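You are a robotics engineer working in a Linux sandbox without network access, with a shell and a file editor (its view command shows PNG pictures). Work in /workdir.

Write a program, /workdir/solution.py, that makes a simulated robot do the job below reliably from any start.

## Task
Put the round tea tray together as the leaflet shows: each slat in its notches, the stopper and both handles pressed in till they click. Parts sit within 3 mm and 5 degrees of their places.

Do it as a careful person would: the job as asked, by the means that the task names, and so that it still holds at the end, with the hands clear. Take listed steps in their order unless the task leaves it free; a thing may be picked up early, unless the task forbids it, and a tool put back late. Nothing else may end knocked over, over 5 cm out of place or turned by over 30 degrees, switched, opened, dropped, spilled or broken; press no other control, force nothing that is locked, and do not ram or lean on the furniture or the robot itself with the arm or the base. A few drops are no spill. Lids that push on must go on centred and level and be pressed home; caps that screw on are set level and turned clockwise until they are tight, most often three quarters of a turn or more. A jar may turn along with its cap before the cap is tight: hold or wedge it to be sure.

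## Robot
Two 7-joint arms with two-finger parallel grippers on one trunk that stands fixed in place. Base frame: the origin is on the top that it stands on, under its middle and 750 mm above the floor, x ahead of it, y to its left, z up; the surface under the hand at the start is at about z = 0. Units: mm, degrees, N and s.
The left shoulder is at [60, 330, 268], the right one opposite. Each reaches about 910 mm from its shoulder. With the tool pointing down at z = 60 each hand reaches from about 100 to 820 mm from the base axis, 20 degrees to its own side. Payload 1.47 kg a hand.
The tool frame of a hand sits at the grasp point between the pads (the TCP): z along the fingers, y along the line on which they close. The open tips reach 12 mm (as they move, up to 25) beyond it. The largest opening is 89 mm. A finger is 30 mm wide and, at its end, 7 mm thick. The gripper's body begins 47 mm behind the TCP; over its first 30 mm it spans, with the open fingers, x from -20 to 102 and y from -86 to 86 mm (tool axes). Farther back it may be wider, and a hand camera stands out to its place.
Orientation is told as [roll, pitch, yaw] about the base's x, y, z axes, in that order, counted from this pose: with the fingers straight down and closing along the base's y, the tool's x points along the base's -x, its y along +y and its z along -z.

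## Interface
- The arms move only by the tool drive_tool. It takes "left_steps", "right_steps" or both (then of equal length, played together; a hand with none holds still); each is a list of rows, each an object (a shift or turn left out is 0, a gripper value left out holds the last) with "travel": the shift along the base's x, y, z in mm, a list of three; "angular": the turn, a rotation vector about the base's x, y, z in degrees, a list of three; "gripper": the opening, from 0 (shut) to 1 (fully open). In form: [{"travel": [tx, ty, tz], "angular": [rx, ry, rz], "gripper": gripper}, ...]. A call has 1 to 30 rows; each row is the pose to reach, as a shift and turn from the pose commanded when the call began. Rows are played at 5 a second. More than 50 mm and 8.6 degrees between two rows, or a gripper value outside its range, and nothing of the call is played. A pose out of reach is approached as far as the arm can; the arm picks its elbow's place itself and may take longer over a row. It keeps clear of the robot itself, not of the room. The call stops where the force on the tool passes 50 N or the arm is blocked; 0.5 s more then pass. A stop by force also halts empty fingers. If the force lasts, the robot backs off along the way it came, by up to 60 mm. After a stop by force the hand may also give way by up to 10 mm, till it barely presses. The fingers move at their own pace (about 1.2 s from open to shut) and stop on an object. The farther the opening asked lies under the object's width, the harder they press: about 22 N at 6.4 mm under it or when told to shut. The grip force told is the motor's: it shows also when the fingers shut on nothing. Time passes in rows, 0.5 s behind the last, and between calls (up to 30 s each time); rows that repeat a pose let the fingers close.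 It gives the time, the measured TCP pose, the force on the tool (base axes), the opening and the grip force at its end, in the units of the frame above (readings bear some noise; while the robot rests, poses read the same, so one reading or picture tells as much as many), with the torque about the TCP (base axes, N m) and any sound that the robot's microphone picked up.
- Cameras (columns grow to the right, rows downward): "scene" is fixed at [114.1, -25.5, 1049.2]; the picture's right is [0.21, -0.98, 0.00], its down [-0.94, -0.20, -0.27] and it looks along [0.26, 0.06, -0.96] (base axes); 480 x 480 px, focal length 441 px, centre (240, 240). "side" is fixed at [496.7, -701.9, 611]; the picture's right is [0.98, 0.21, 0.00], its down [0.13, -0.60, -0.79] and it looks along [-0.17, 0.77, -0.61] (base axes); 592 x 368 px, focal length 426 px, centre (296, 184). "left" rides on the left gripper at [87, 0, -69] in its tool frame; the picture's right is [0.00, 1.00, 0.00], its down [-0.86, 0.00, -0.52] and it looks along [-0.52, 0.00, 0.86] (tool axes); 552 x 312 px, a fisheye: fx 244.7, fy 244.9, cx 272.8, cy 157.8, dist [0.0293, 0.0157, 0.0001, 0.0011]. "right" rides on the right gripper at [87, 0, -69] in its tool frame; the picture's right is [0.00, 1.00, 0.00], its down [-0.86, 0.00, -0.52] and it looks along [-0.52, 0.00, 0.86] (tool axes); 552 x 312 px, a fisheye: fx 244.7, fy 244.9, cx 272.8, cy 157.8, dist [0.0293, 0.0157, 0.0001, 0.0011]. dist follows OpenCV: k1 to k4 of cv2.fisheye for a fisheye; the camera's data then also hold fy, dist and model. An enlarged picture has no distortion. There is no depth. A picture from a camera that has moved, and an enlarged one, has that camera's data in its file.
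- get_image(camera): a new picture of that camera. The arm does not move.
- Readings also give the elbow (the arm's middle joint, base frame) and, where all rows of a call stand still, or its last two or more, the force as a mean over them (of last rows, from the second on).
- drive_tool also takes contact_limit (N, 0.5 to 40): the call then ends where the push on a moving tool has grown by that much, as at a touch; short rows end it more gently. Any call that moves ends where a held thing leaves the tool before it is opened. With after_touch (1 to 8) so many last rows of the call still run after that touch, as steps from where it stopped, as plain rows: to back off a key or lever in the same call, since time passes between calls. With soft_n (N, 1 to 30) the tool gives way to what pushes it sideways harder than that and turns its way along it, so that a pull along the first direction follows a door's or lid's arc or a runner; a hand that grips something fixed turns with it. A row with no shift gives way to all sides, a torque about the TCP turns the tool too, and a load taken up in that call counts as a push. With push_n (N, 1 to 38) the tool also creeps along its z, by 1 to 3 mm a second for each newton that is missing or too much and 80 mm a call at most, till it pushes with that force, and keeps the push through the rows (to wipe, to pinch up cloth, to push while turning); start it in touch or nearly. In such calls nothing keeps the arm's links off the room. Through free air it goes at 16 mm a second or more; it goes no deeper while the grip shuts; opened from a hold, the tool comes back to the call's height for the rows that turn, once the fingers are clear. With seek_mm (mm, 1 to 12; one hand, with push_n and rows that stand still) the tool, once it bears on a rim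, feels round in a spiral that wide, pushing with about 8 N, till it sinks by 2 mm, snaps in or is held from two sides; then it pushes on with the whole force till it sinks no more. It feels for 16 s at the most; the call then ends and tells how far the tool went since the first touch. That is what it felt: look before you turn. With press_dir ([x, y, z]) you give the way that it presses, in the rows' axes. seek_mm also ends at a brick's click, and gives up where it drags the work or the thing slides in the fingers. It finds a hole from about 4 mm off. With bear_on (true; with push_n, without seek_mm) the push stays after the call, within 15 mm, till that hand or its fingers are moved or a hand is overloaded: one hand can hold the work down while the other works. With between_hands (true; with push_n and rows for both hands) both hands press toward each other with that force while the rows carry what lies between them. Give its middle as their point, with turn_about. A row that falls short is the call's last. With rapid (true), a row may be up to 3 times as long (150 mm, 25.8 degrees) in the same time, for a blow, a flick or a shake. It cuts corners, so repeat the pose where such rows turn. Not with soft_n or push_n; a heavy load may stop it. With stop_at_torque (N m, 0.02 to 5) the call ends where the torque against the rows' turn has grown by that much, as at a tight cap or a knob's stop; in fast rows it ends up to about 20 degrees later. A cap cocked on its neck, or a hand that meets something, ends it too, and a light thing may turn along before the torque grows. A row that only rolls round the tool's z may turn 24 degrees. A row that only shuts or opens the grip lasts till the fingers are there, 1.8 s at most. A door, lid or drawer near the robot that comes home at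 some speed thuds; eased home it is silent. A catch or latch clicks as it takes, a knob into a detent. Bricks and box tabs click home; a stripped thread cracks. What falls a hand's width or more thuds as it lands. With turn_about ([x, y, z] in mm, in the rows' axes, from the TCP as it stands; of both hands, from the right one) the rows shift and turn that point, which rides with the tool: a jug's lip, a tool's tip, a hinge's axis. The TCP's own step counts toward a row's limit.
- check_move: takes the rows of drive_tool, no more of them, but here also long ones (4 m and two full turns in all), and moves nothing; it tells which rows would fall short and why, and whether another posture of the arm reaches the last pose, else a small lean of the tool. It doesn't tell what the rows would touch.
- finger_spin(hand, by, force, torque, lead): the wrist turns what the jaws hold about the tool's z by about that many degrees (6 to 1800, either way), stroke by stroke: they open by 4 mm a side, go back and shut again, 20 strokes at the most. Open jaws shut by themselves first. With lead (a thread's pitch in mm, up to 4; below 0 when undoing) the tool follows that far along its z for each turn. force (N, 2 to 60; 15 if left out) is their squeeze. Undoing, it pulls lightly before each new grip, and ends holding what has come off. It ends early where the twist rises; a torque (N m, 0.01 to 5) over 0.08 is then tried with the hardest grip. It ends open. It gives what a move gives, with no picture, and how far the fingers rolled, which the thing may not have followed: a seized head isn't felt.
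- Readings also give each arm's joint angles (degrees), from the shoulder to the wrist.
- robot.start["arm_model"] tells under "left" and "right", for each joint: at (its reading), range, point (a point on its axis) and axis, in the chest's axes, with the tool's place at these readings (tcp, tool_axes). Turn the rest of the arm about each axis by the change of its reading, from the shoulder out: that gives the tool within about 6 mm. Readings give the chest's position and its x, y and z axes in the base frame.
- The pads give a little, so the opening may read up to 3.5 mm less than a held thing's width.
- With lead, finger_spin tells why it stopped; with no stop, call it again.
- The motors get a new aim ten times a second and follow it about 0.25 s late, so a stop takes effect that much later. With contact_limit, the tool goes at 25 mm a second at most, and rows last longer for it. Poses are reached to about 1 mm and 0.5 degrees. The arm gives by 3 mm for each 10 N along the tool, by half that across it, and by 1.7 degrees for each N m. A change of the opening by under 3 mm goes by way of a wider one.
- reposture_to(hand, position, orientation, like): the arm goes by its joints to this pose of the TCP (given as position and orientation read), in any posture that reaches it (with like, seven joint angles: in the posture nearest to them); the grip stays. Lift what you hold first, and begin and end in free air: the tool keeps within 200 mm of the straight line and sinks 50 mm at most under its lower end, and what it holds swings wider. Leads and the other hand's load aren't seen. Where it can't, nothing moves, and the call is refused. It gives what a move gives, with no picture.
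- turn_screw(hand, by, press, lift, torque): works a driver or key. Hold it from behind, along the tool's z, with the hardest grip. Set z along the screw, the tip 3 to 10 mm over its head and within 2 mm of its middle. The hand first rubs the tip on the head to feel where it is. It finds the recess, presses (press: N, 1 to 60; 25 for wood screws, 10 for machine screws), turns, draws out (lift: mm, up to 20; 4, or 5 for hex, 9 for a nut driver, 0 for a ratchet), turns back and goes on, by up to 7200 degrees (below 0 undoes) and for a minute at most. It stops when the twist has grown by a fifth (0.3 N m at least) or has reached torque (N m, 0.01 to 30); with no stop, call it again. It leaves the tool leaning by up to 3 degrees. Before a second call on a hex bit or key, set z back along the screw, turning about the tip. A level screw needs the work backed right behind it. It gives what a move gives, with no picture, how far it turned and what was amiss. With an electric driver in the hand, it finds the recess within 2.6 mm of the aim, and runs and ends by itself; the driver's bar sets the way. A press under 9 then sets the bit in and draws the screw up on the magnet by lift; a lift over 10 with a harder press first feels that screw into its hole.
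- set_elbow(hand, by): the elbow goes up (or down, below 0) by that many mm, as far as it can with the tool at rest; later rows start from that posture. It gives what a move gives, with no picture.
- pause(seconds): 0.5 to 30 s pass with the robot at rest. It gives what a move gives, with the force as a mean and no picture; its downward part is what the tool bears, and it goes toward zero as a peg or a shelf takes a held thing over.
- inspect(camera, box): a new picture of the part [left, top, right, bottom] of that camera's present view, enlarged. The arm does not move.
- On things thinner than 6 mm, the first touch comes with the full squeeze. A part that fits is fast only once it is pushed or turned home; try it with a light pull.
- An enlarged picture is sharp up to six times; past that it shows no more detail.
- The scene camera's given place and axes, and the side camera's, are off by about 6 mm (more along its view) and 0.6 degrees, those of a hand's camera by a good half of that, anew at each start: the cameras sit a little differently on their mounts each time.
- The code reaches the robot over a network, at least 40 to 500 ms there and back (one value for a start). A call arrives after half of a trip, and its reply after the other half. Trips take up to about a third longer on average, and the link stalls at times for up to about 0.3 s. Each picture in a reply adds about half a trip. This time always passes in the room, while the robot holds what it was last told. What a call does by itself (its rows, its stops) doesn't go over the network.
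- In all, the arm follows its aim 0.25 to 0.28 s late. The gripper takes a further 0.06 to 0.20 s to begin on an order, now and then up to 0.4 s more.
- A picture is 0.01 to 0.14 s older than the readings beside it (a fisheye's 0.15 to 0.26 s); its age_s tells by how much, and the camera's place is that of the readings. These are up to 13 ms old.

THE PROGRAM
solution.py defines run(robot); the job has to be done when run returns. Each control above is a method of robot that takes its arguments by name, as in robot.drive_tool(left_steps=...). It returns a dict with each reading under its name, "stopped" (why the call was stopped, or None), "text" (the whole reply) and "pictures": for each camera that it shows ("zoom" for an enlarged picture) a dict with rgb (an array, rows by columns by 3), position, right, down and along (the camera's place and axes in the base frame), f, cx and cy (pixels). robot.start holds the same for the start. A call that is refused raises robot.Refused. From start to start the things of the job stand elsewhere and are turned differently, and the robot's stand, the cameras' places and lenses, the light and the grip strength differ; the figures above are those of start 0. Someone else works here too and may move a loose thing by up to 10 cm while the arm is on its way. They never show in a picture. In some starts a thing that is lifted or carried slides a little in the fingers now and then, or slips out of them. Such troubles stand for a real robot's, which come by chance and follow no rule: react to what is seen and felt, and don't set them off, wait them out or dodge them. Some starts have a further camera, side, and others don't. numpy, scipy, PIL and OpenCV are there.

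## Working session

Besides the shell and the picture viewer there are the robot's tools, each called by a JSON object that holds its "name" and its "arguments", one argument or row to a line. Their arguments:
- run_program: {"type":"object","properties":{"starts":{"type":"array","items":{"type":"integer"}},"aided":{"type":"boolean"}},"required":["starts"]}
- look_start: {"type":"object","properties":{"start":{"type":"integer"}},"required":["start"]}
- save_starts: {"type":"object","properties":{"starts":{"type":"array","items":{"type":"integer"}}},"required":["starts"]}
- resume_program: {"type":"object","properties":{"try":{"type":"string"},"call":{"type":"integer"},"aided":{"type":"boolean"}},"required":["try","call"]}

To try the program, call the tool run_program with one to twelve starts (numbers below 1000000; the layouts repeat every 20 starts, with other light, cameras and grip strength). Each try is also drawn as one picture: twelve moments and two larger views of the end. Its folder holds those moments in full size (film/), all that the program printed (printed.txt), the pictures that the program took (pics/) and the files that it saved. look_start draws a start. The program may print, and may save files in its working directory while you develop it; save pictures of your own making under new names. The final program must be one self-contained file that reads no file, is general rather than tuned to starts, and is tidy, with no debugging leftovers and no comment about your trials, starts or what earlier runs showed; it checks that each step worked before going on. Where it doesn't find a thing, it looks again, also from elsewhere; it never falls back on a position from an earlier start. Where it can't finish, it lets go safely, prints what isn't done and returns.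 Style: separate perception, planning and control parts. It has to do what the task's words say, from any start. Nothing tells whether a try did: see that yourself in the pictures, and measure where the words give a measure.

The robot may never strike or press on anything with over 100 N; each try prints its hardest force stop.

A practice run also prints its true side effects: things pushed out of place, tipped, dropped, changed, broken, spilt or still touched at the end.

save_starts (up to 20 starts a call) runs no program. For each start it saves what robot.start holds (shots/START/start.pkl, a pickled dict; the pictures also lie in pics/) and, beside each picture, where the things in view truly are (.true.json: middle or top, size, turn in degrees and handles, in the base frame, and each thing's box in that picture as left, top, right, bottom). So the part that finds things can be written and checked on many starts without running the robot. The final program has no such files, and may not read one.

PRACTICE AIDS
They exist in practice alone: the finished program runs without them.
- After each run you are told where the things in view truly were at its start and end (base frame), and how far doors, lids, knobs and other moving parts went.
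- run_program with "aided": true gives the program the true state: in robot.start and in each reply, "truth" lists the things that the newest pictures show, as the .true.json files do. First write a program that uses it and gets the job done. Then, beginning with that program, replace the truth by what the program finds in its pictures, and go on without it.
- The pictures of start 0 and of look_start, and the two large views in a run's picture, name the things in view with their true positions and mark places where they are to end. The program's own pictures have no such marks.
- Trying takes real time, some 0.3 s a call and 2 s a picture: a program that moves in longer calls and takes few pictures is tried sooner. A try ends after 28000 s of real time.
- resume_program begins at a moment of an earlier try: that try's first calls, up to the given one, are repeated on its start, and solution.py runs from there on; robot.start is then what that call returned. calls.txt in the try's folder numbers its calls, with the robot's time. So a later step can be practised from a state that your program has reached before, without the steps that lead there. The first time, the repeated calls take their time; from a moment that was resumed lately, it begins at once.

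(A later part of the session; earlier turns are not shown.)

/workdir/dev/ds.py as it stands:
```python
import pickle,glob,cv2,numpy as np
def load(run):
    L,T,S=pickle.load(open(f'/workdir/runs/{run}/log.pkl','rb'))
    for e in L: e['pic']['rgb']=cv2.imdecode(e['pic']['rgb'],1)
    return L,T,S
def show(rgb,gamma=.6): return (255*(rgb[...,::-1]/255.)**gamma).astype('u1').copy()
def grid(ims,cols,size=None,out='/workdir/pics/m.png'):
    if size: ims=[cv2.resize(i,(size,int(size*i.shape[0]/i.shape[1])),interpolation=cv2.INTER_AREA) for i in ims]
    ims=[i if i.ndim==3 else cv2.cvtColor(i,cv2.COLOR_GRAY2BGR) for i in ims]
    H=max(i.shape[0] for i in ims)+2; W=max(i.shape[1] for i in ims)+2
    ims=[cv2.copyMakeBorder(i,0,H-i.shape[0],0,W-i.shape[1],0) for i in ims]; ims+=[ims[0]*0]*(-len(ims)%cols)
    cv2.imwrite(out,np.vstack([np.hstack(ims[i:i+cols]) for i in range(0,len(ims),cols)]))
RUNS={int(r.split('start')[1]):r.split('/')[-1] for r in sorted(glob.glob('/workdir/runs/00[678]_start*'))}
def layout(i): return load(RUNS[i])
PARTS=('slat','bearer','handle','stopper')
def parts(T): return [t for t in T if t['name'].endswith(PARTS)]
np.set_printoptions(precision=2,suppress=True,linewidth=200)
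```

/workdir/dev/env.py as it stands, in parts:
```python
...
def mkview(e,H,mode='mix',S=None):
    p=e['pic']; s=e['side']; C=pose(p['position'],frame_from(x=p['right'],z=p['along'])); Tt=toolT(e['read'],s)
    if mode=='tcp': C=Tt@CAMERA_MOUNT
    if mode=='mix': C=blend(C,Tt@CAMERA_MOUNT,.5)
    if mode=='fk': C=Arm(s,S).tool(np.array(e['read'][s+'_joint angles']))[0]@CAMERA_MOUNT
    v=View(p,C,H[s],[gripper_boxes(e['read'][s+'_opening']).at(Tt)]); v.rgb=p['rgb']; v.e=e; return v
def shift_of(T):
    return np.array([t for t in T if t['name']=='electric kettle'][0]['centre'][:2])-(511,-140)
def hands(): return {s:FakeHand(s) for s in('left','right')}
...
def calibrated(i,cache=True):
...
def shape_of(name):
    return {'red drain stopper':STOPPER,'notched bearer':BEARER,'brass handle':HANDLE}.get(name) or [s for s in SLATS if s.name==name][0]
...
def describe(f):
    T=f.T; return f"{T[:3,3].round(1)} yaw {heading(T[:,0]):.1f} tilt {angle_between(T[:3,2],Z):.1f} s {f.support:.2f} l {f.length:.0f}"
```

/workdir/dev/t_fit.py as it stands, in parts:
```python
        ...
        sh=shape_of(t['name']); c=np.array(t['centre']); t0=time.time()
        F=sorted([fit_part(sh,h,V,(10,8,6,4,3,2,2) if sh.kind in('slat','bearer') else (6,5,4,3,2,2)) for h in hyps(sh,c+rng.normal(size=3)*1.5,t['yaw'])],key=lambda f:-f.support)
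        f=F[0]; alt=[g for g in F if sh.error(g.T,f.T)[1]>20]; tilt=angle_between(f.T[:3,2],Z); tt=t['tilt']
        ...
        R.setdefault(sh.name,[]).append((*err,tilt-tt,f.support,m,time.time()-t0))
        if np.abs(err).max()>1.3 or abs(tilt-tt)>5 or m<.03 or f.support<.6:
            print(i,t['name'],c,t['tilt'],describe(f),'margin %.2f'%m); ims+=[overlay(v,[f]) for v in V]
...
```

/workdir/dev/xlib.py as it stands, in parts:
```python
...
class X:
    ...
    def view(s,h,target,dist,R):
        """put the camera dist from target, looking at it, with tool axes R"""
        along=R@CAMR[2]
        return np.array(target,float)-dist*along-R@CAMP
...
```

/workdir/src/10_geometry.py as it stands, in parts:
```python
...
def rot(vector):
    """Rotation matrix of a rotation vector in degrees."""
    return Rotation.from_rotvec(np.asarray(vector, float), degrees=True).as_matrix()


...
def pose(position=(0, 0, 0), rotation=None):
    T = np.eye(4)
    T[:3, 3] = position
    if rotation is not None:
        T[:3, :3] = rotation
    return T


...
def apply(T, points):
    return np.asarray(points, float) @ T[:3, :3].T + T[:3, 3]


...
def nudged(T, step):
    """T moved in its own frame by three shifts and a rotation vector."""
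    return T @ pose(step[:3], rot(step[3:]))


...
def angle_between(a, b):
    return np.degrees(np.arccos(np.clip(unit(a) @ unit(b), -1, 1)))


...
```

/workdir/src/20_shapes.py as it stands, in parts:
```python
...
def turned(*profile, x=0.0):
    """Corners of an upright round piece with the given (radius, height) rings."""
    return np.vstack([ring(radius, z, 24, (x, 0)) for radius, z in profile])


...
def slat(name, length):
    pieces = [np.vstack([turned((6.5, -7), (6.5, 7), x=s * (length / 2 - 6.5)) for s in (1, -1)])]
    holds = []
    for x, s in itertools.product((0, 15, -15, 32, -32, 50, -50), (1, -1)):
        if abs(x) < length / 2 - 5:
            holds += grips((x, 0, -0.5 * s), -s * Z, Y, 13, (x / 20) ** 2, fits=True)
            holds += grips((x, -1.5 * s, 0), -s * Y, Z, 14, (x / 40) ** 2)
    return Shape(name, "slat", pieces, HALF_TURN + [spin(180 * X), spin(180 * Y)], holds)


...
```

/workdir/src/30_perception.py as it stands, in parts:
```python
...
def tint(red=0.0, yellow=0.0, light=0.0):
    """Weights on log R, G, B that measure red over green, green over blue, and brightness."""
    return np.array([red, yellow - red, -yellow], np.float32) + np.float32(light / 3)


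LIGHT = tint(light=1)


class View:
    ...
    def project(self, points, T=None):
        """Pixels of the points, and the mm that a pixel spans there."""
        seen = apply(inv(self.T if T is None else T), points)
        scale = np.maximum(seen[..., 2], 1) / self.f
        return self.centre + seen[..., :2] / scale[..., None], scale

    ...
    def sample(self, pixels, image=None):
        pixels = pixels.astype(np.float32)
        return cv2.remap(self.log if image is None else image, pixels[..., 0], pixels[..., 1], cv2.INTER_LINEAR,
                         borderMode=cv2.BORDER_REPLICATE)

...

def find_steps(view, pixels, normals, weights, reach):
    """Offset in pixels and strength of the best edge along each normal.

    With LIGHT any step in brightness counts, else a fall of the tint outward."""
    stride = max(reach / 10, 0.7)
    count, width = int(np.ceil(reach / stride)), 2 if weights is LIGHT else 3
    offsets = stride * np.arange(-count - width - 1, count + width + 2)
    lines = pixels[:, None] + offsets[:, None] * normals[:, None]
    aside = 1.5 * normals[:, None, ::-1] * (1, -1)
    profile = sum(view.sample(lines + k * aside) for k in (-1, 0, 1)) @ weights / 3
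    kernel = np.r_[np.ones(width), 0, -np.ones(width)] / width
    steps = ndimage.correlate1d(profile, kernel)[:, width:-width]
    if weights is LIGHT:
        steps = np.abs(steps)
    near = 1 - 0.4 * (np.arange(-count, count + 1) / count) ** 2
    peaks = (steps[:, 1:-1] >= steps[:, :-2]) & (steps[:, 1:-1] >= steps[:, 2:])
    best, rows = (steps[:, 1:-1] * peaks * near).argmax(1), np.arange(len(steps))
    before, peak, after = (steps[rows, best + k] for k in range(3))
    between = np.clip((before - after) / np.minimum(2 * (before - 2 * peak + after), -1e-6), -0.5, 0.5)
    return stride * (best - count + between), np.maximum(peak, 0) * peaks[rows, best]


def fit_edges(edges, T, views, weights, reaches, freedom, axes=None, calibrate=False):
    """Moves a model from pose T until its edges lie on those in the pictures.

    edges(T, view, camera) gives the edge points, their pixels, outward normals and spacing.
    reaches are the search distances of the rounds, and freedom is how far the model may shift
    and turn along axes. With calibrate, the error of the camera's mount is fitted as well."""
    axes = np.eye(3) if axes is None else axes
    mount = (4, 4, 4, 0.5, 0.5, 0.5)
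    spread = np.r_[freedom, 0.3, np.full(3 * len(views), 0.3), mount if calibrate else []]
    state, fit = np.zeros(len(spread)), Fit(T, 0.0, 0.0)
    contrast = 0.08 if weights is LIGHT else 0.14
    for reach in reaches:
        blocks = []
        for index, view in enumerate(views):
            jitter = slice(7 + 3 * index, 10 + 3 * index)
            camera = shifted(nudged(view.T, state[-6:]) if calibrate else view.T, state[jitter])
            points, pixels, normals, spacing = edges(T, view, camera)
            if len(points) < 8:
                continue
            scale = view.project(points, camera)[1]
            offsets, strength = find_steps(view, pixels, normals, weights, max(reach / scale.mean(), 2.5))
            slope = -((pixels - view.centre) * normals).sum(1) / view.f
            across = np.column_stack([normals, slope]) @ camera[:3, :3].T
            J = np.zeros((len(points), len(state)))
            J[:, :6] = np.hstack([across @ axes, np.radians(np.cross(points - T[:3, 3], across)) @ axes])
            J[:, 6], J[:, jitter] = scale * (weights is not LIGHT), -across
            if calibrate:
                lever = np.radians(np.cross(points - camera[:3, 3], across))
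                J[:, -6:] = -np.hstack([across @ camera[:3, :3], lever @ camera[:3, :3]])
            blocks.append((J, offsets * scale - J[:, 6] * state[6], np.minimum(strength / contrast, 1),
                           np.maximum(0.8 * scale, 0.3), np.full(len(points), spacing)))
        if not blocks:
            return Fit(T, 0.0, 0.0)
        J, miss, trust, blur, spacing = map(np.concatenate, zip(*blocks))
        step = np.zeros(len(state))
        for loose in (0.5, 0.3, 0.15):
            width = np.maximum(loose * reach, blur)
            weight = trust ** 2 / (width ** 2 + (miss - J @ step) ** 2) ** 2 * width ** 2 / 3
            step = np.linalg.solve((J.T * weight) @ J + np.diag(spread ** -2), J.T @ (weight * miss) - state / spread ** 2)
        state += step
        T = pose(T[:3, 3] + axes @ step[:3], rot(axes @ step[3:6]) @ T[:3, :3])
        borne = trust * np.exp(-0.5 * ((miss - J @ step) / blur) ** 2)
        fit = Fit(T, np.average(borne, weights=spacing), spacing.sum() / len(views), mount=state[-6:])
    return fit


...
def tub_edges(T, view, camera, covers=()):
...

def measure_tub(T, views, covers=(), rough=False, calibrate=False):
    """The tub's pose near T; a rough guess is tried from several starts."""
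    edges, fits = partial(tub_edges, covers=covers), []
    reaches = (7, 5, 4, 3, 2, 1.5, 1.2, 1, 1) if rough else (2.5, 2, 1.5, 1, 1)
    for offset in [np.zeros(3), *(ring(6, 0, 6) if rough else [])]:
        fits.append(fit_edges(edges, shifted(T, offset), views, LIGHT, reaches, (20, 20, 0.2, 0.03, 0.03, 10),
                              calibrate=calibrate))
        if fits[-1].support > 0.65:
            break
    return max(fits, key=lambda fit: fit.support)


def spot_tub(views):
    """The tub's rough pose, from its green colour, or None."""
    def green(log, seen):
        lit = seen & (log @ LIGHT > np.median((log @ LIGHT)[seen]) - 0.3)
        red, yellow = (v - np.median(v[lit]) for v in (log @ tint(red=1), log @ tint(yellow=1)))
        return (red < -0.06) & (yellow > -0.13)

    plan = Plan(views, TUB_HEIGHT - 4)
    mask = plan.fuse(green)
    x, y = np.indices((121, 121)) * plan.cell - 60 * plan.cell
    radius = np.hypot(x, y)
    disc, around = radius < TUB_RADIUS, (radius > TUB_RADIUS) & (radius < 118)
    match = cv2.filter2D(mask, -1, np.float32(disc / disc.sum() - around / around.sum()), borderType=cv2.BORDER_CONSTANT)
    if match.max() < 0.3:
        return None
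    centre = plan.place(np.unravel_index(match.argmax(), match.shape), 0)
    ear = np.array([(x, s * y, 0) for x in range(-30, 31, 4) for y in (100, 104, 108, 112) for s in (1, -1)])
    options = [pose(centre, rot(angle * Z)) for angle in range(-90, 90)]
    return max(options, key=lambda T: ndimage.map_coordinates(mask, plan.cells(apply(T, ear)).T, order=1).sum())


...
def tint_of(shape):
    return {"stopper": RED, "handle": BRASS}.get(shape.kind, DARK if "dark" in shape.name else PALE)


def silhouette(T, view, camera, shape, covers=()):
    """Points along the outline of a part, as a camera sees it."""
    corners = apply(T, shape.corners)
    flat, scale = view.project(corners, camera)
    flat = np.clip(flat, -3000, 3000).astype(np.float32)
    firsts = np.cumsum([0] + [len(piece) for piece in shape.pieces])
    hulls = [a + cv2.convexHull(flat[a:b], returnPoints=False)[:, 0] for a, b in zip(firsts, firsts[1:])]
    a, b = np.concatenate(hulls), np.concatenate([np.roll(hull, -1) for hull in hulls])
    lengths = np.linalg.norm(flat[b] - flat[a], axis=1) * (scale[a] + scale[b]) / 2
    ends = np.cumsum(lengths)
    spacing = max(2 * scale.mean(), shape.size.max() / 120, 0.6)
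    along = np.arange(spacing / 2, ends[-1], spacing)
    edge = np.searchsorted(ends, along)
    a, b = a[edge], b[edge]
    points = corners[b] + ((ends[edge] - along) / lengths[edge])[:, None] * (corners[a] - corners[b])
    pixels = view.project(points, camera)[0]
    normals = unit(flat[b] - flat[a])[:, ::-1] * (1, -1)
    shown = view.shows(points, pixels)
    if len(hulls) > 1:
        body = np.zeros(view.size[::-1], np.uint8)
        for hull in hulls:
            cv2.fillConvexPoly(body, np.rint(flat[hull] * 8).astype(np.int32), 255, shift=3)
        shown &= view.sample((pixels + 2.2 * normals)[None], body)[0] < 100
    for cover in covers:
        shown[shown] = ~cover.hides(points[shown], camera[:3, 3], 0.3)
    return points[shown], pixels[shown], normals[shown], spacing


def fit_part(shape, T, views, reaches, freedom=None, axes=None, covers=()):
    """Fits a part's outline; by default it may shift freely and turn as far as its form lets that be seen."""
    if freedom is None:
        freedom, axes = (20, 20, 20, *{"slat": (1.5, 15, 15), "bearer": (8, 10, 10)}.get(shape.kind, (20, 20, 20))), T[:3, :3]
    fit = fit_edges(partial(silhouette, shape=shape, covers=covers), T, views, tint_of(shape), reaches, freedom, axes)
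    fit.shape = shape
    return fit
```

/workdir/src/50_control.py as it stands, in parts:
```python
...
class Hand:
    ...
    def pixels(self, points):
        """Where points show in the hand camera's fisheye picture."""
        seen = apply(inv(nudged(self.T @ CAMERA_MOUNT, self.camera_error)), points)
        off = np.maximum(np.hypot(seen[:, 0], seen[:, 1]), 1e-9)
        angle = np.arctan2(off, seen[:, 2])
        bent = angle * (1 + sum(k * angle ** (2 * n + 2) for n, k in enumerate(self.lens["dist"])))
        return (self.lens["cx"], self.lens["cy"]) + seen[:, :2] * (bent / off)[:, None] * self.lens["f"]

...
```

View /workdir/pics/m.png

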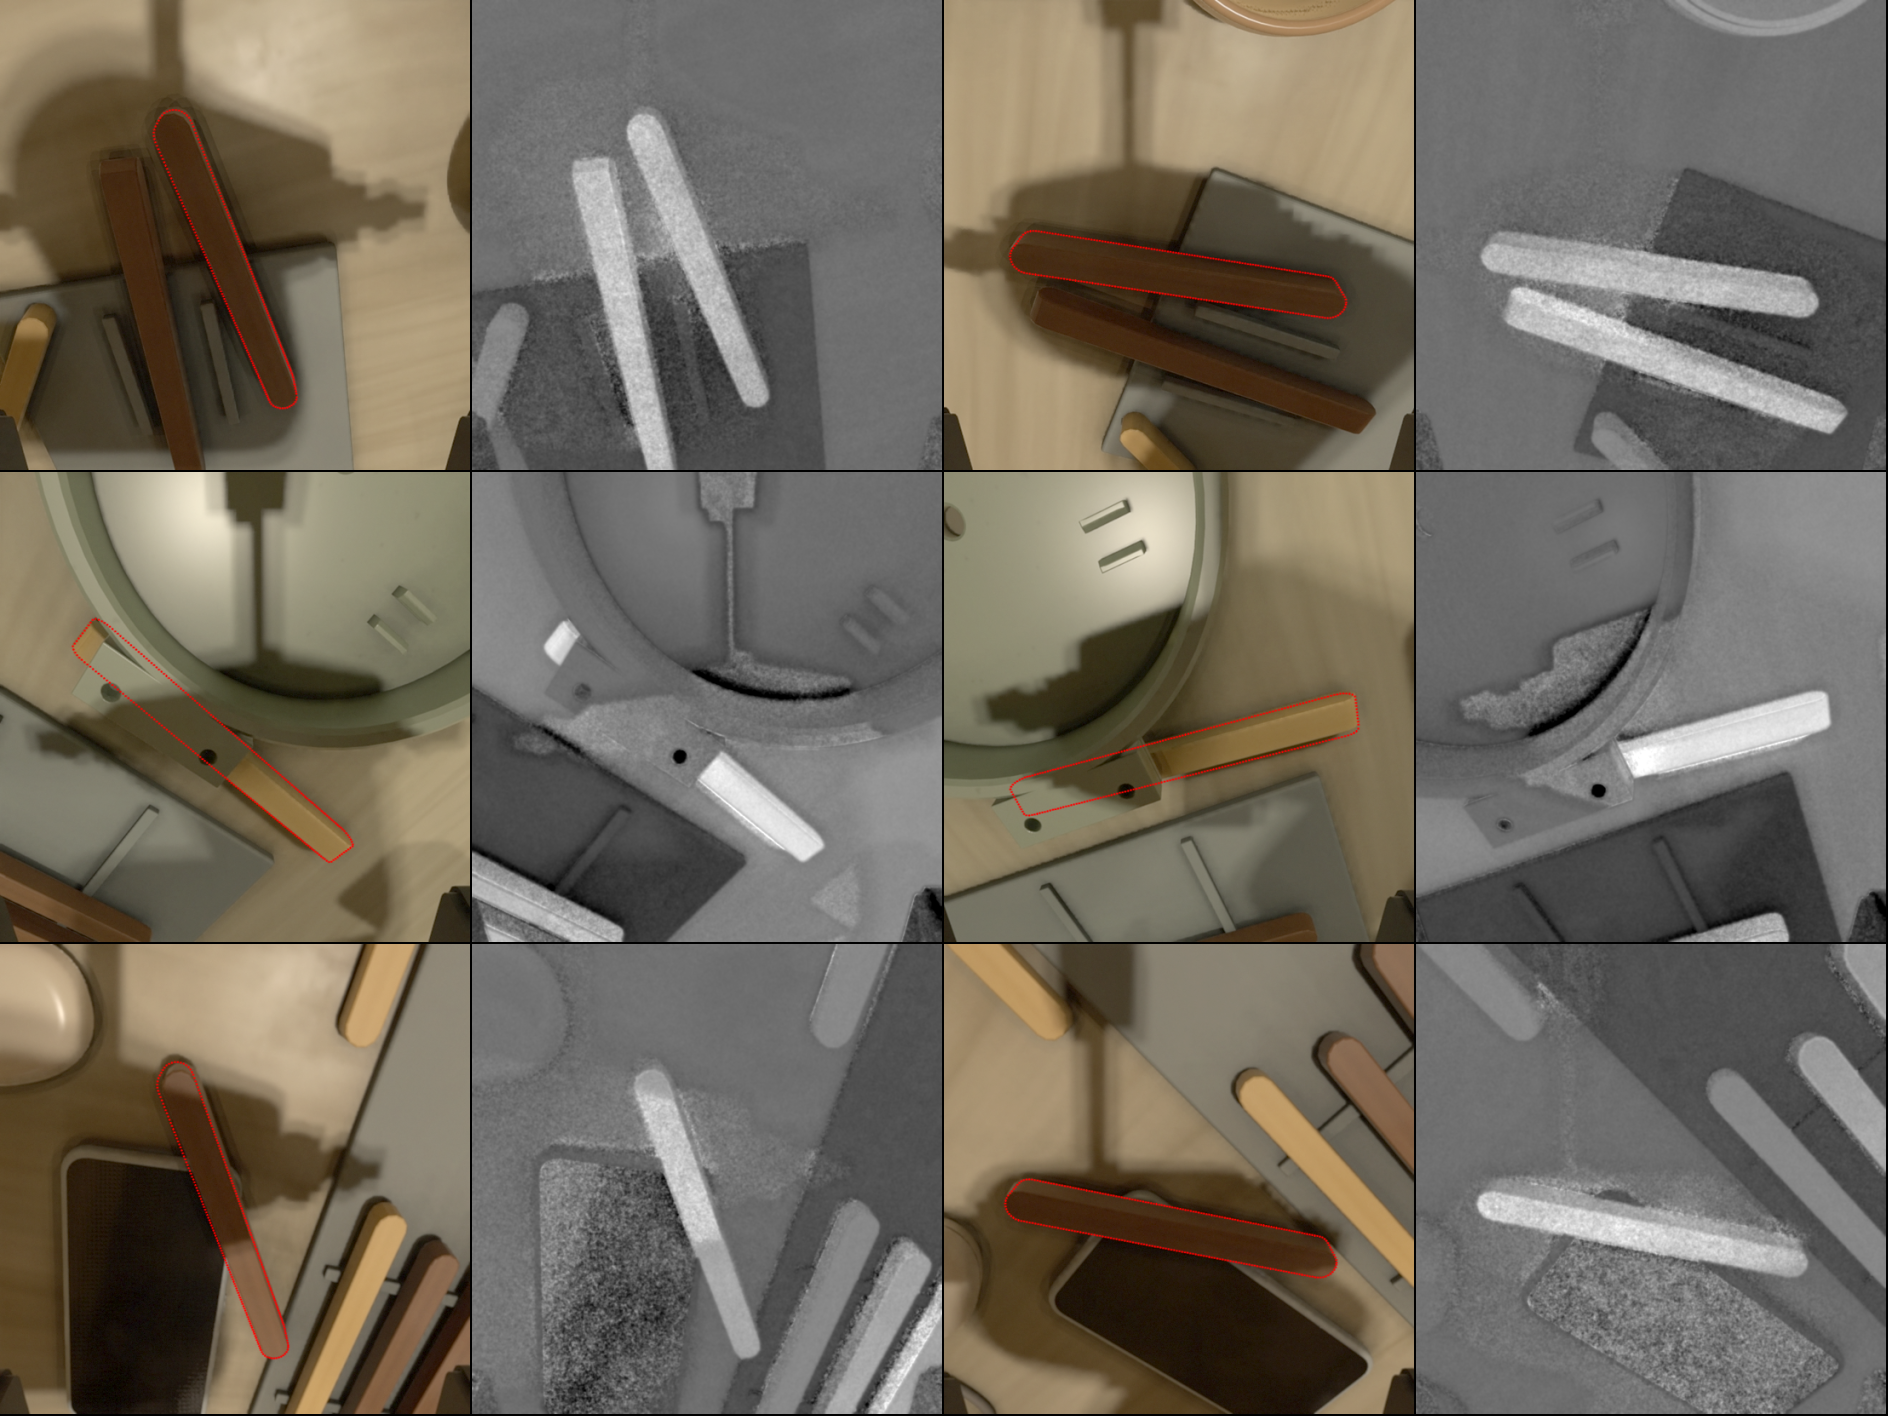

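```bash
cd /workdir/dev; python - <<'E'
from env import *
ims=[]
for i,x,y in ((16,467,207),(1,439,324),(4,269,240),(8,317,172)):
    L,T,S,H,tub=calibrated(i)
    t=min(parts(T),key=lambda t:np.hypot(t['centre'][0]-x,t['centre'][1]-y)); sh=shape_of(t['name'])
    V=[mkview(e,H) for e in L if e['tag']=='part' and e['truth']['centre']==t['centre']]
    f=fit_part(sh,pose(t['centre'],rot(t['yaw']*Z)),V,(10,8,6,4,3,2,2)); print(t['centre'],describe(f),[round(angle_between(v.T[:3,2],V[0].T[:3,2])) for v in V])
    for v in V[:2]:
      for s in(1,-1):
        c=v.project(apply(f.T,(s*(sh.size[0]/2-8),0,0)))[0]; k=4; M=np.array([[k,0,k*(36-c[0])],[0,k,k*(36-c[1])]])
        w=v.log@tint_of(sh); px=silhouette(f.T,v,v.T,sh)[1]
        for im in (v.rgb[...,::-1].astype('f4'),np.dstack([w]*3)):
            z=cv2.warpAffine(im,M,(72*k,72*k),flags=cv2.INTER_CUBIC); lo,hi=np.percentile(z,(1,99)); z=np.clip((z-lo)/(hi-lo)*230+15,0,255).astype('u1')
            for u in px@M[:,:2].T+M[:,2]: cv2.circle(z,(int(u[0]),int(u[1])),1,(0,255,0),-1)
            ims.append(z)
grid(ims,8,230)
E
```

```text
[467.0, 207.0, 15.0] [466.7 206.3  15.1] yaw -176.7 tilt 4.2 s 0.65 l 294 [0, 30, 39]
[439.0, 324.0, 7.0] [438.9 324.7   7. ] yaw 1.3 tilt 3.3 s 0.68 l 336 [0, 30, 30]
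[269.0, 240.0, 20.0] [268.5 240.4  18.7] yaw -0.8 tilt 4.6 s 0.67 l 344 [0, 30, 30]
[317.0, 172.0, 20.0] [316.9 172.2  19.6] yaw -0.1 tilt 1.4 s 0.77 l 336 [0, 30, 30]
```

View /workdir/pics/m.png

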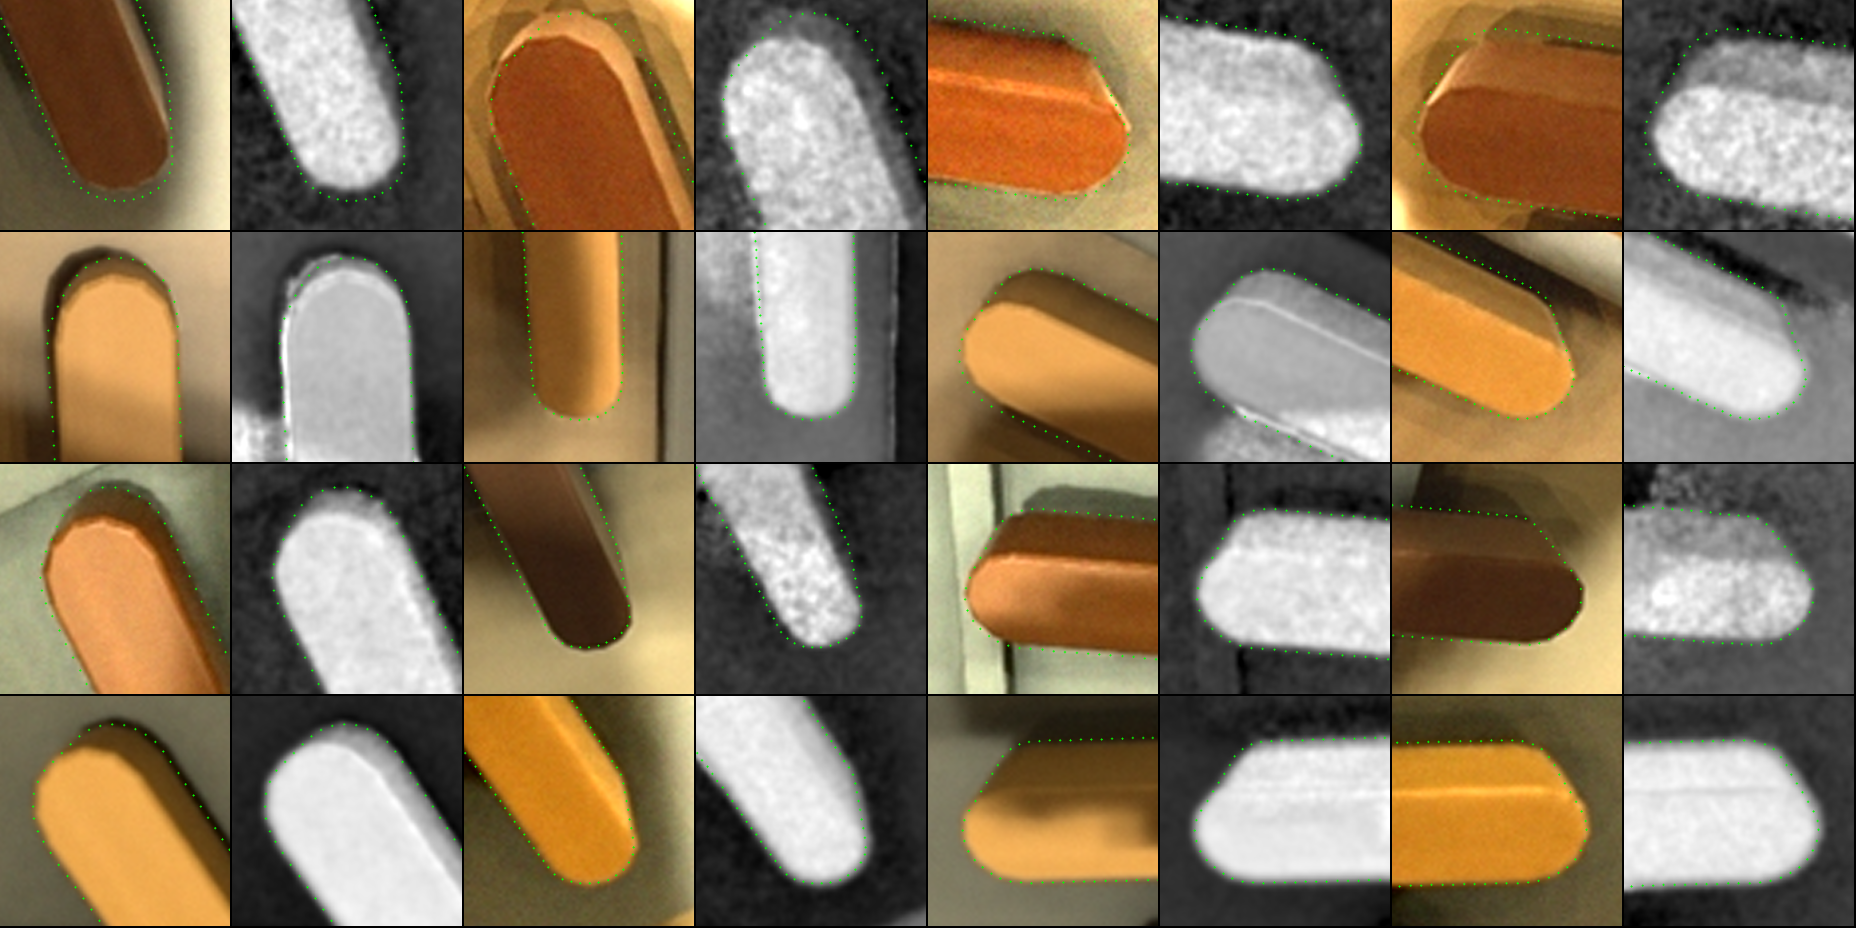

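```bash
cd /workdir; python - <<'E'
p='src/20_shapes.py'; s=open(p).read()
s=s.replace("turned((6.5, -7), (6.5, 7), x=s * (length / 2 - 6.5))","turned((5.8, -7), (6.5, -6.3), (6.5, 6.3), (5.8, 7), x=s * (length / 2 - 6.5))")
s=s.replace("""    pieces = [np.vstack([turned((5.8, -7), (6.5, -6.3), (6.5, 6.3), (5.8, 7), x=s * (length / 2 - 6.5)) for s in (1, -1)])]
""","""    profile = (5.8, -7), (6.5, -6.3), (6.5, 6.3), (5.8, 7)
    pieces = [np.vstack([turned(*profile, x=s * (length / 2 - 6.5)) for s in (1, -1)])]
""")
open(p,'w').write(s)
p='src/30_perception.py'; s=open(p).read()
s=s.replace("""    kernel = np.r_""","""    if weights is not LIGHT and SAT:
        behind = np.median(profile[:, -count // 2 - width:], axis=1, keepdims=True)
        profile = SAT * np.tanh(np.maximum(profile - behind, -0.05) / SAT)
    kernel = np.r_""")
s=s.replace("LIGHT = tint(light=1)","LIGHT = tint(light=1)\nSAT=0.3; ENDW=4; CONTRAST=0.12")
s=s.replace("0.08 if weights is LIGHT else 0.14","0.08 if weights is LIGHT else CONTRAST")
s=s.replace("np.full(len(points), spacing)))","np.broadcast_to(spacing, len(points))))")
s=s.replace("""    return points[shown], pixels[shown], normals[shown], spacing
""","""    at_end = np.abs((points[shown] - T[:3, 3]) @ T[:3, 0]) > max(shape.size[0] / 2 - 9, 30)
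    return points[shown], pixels[shown], normals[shown], spacing * (1 + ENDW * at_end)
""")
s=s.replace("* width ** 2 / 3\n","* width ** 2 * spacing / spacing.mean() / 3\n")
open(p,'w').write(s)
E
cd dev; cat > t_cal.py <<'E'
from env import *
rng=np.random.default_rng(0)
for i,s in ((5,'right'),(6,'left'),(9,'right'),(15,'right'),(15,'left')):
    L,T,S=layout(i); H=hands(); d=shift_of(T); W=[mkview(e,H) for e in L if e['tag']=='tub' and e['side']==s]
    f=fit_edges(tub_edges,pose((*(d+(302,0)),0)),W,LIGHT,(7,5,4,3,2,1.5,1.2,1,1),(20,20,.2,.03,.03,10),calibrate=True); print(i,s,f.support,f.mount,f.T[:3,3])
    if i==9:
        ims=[]
        for v in W[:4]:
            im=show(v.rgb); C=nudged(v.T,f.mount)
            for u in tub_edges(f.T,v,C)[1]: cv2.circle(im,tuple(int(round(x*8)) for x in u),6,(0,0,255),-1,cv2.LINE_AA,3)
            ims.append(im)
        grid(ims,4,460)
E
python t_cal.py
```

```text
5 right 0.30014186844075846 [ 0.83  0.86  3.39  0.29 -0.55 -0.25] [251.93  49.85  -0.01]
6 left 0.3621815653728319 [ 2.65  0.92  0.97  0.9  -0.21 -0.3 ] [299.74  98.89   0.14]
9 right 0.7340546522627336 [ 0.86 -2.37  1.06  0.56  0.06 -0.05] [301.82 -49.75   0.01]
15 right 0.2655595501406044 [ 0.68  1.02  3.03  0.72 -0.18 -0.15] [301.34 -51.9   -0.01]
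15 left 0.7708147355622244 [-1.96  1.61 -2.    0.05  0.39  0.07] [301.4  -50.44  -0.06]
```

View /workdir/pics/m.png

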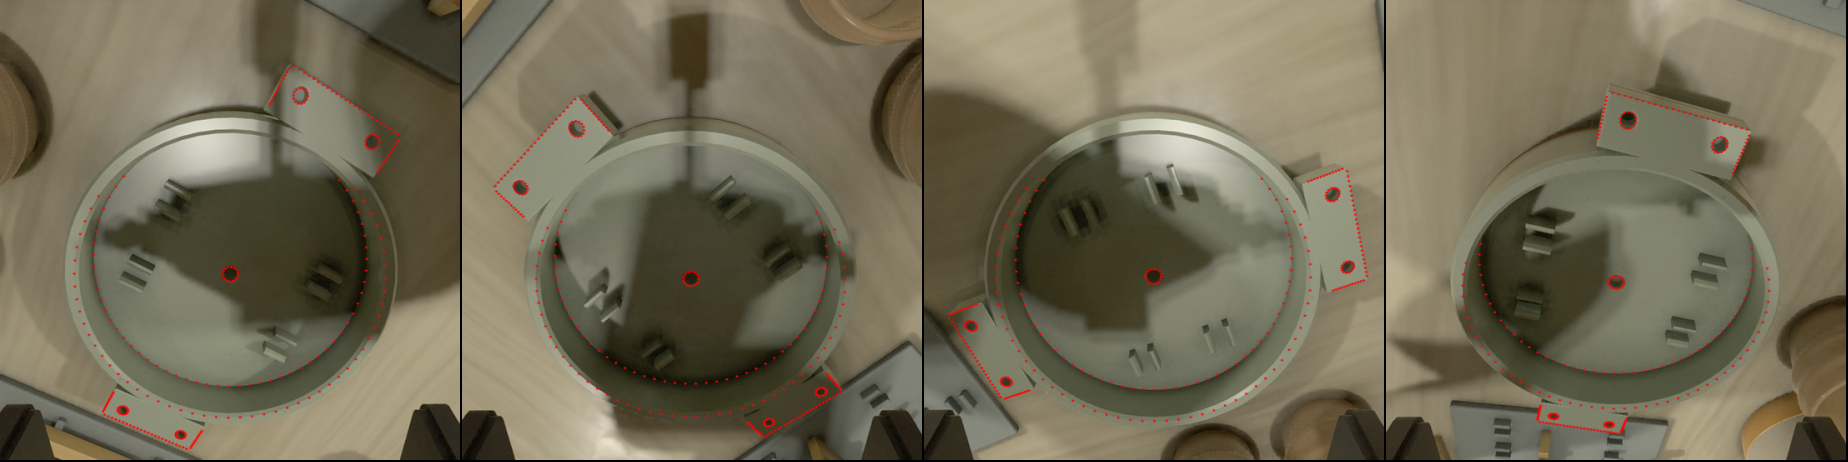

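```bash
cd /workdir; python - <<'E'
p='src/30_perception.py'; s=open(p).read()
a=s.index("def find_steps"); b=s.index("def fit_edges")
s=s[:a]+'''def common_move(steps, pixels, normals):
    """Index along each normal under the shift, swell and turn of the whole outline that meets most edges."""
    count = steps.shape[1] // 2
    spokes = pixels - pixels.mean(0)
    spokes /= np.linalg.norm(spokes, axis=1).max()
    effects = np.column_stack([normals, (spokes * normals).sum(1), (spokes[:, ::-1] * (1, -1) * normals).sum(1)])
    shifts, changes = np.linspace(-0.85, 0.85, 13), np.linspace(-0.4, 0.4, 5)
    moves = np.stack(np.meshgrid(shifts, shifts, changes, changes), -1).reshape(-1, 4)
    some = np.arange(0, len(steps), len(steps) // 150 + 1)
    index = np.clip(np.rint(count * (1 + moves @ effects[some].T)).astype(int), 0, 2 * count)
    gain = np.minimum(steps, 0.2)[some, index].mean(1) * (1 - 0.08 * (moves ** 2).sum(1))
    return count * (1 + effects @ moves[gain.argmax()])


def find_steps(view, pixels, normals, weights, reach, together):
    """Offset in pixels and strength of the best edge along each normal.

    With LIGHT any step in brightness counts, else a fall of the tint outward."""
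    stride = max(reach / 10, 0.7)
    count, width = int(np.ceil(reach / stride)), 2 if weights is LIGHT else 3
    offsets = stride * np.arange(-count - width - 1, count + width + 2)
    lines = pixels[:, None] + offsets[:, None] * normals[:, None]
    aside = 1.5 * normals[:, None, ::-1] * (1, -1)
    profile = sum(view.sample(lines + k * aside) for k in (-1, 0, 1)) @ weights / 3
    if weights is not LIGHT and SAT:
        behind = np.median(profile[:, -count // 2 - width:], axis=1, keepdims=True)
        profile = SAT * np.tanh(np.maximum(profile - behind, -0.05) / SAT)
    steps = ndimage.correlate1d(profile, np.r_[np.ones(width), 0, -np.ones(width)] / width)[:, width:-width]
    steps = np.abs(steps) if weights is LIGHT else steps
    inner, index = steps[:, 1:-1], np.arange(2 * count + 1)
    if together:
        near = np.exp(-((index - common_move(inner, pixels, normals)[:, None]) / 2) ** 2)
    else:
        near = 1 - 0.4 * (index / count - 1) ** 2
    peaks = (inner >= steps[:, :-2]) & (inner >= steps[:, 2:])
    best, rows = (inner * peaks * near).argmax(1), np.arange(len(steps))
    before, peak, after = (steps[rows, best + k] for k in range(3))
    between = np.clip((before - after) / np.minimum(2 * (before - 2 * peak + after), -1e-6), -0.5, 0.5)
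    return stride * (best - count + between), np.maximum(peak, 0) * peaks[rows, best]


'''+s[b:]
s=s.replace("find_steps(view, pixels, normals, weights, max(reach / scale.mean(), 2.5))","find_steps(view, pixels, normals, weights, max(reach / scale.mean(), 2.5), reach > 6)")
s=s.replace("""        for loose in (0.5, 0.3, 0.15):
            width = np.maximum(loose * reach, blur)
""","""        for loose in (0.8, 0.4, 0.2, 0.12):
            width = np.maximum(loose * reach, blur)
""")
s=s.replace("weight = trust ** 2 / (width ** 2 + (miss - J @ step) ** 2) ** 2 * width ** 2 * spacing / spacing.mean() / 3",
 "weight = trust ** 2 * spacing / spacing.mean() / (1 + ((miss - J @ step) / width) ** 2) ** 2 / (3 * blur ** 2)")
a=s.index("def measure_tub"); b=s.index("def spot_tub")
s=s[:a]+'''def measure_tub(T, views, covers=(), rough=False, calibrate=False):
    reaches = ((14, 10, 7, 4, 3) if rough else ()) + (2.5, 2, 1.5, 1, 1)
    return fit_edges(partial(tub_edges, covers=covers), T, views, LIGHT, reaches, (20, 20, 0.2, 0.03, 0.03, 10),
                     calibrate=calibrate)


'''+s[b:]
open(p,'w').write(s)
E
cd dev; python - <<'E'
from env import *
for i in range(20): calibrated(i,False)
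E
sed -i 's/(10,8,6,4,3,2,2) if/(9,5,3,2,2,2) if/; s/^rng=/exec(os.environ.get("SET",""))\nrng=/; s/if np.abs(err).max()>1.3 or abs(tilt-tt)>5 or m<.03 or f.support<.6:/if np.abs(err).max()>2 or abs(tilt-tt)>7 or m<.03 or f.support<.5:/' t_fit.py
(SET="SAT=0" python t_fit.py slat $(seq 0 19) | tail -4 > /tmp/a.txt &); python t_fit.py slat $(seq 0 19); sleep 3; cat /tmp/a.txt
```

```text
0 left 0.83 [-0.   -0.13] 0 right 0.78 [0.21 0.21] 
1 left 0.79 [0.09 0.15] 1 right 0.79 [ 0.11 -0.11] 
2 left 0.7 [ 0.13 -0.41] 2 right 0.82 [-0.04 -0.39] 
3 left 0.77 [ 0.06 -0.09] 3 right 0.8 [0.17 0.16] 
4 left 0.78 [-0.26 -0.11] 4 right 0.77 [-0.39  0.25] 
5 left 0.72 [-0.04  0.07] 5 right 0.82 [-0.05 -0.4 ] 
6 left 0.83 [0.07 0.09] 6 right 0.78 [-0.08 -0.25] 
7 left 0.83 [0.03 0.07] 7 right 0.73 [-0.1   0.01] 
8 left 0.71 [-0.08  0.06] 8 right 0.77 [-0.2  -0.11] 
9 left 0.7 [-0.05 -0.03] 9 right 0.73 [-0.18  0.25] 
10 left 0.79 [0.01 0.37] 10 right 0.77 [-0.12 -0.05] 
11 left 0.79 [-0.23  0.04] 11 right 0.72 [0.14 0.4 ] 
12 left 0.71 [-0.17  0.29] 12 right 0.72 [-0.13 -0.14] 
13 left 0.73 [ 0.19 -0.21] 13 right 0.77 [ 0.09 -0.3 ] 
14 left 0.79 [-0.27  0.22] 14 right 0.79 [ 0.16 -0.13] 
15 left 0.77 [-0.59 -0.44] 15 right 0.79 [-0.46 -0.39] 
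16 left 0.76 [-0.1  -0.24] 16 right 0.74 [-0.14 -0.35] 
17 left 0.76 [ 0.2  -0.08] 17 right 0.74 [-0.03 -0.48] 
18 left 0.83 [ 0.06 -0.34] 18 right 0.76 [-0.36 -0.38] 
19 left 0.8 [-0.37  0.  ] 19 right 0.77 [-0.33  0.12] 
3 long pale slat [226. 319.  13.] 16 [226.3 318.9  12.9] yaw 12.6 tilt 6.0 s 0.61 l 572 margin 0.11
11 short dark slat [422. 321.  13.] 23 [422.9 320.7  14.9] yaw 166.4 tilt 6.9 s 0.51 l 517 margin 0.03
12 short dark slat [321. 399.  17.] 0 [321.  399.1  15.4] yaw -147.2 tilt 3.5 s 0.47 l 533 margin 0.14
14 short dark slat [255. 398.  16.] 15 [254.8 397.5  14.9] yaw -29.5 tilt 7.8 s 0.52 l 510 margin 0.14
17 long pale slat [265.  65.   7.] 90 [264.6  65.6   7.6] yaw -6.2 tilt 89.4 s 0.49 l 602 margin 0.18
longest dark slat 20 med [-0.21  0.06 -0.11  0.57  0.71  0.23  0.24] sd [0.36 0.33 0.54 0.38] min [0.59 0.16]
long pale slat 40 med [-0.07 -0.08  0.02  0.62  0.79  0.24  0.26] sd [0.32 0.35 0.54 2.07] min [0.49 0.11]
short dark slat 40 med [-0.03  0.03 -0.24  0.8   0.7   0.23  0.27] sd [0.37 0.47 0.56 3.26] min [0.47 0.03]
short pale slat 38 med [ 0.11 -0.2   0.74  0.58  0.86  0.34  0.27] sd [0.43 0.39 0.64 1.54] min [0.69 0.18]
longest dark slat 20 med [-0.21  0.06 -0.11  0.57  0.71  0.23  0.21] sd [0.36 0.33 0.54 0.38] min [0.59 0.16]
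long pale slat 40 med [-0.07 -0.08  0.02  0.62  0.79  0.24  0.25] sd [0.32 0.35 0.54 2.07] min [0.49 0.11]
short dark slat 40 med [-0.03  0.03 -0.24  0.8   0.7   0.23  0.26] sd [0.37 0.47 0.56 3.26] min [0.47 0.03]
short pale slat 38 med [ 0.11 -0.2   0.74  0.58  0.86  0.34  0.27] sd [0.43 0.39 0.64 1.54] min [0.69 0.18]
```

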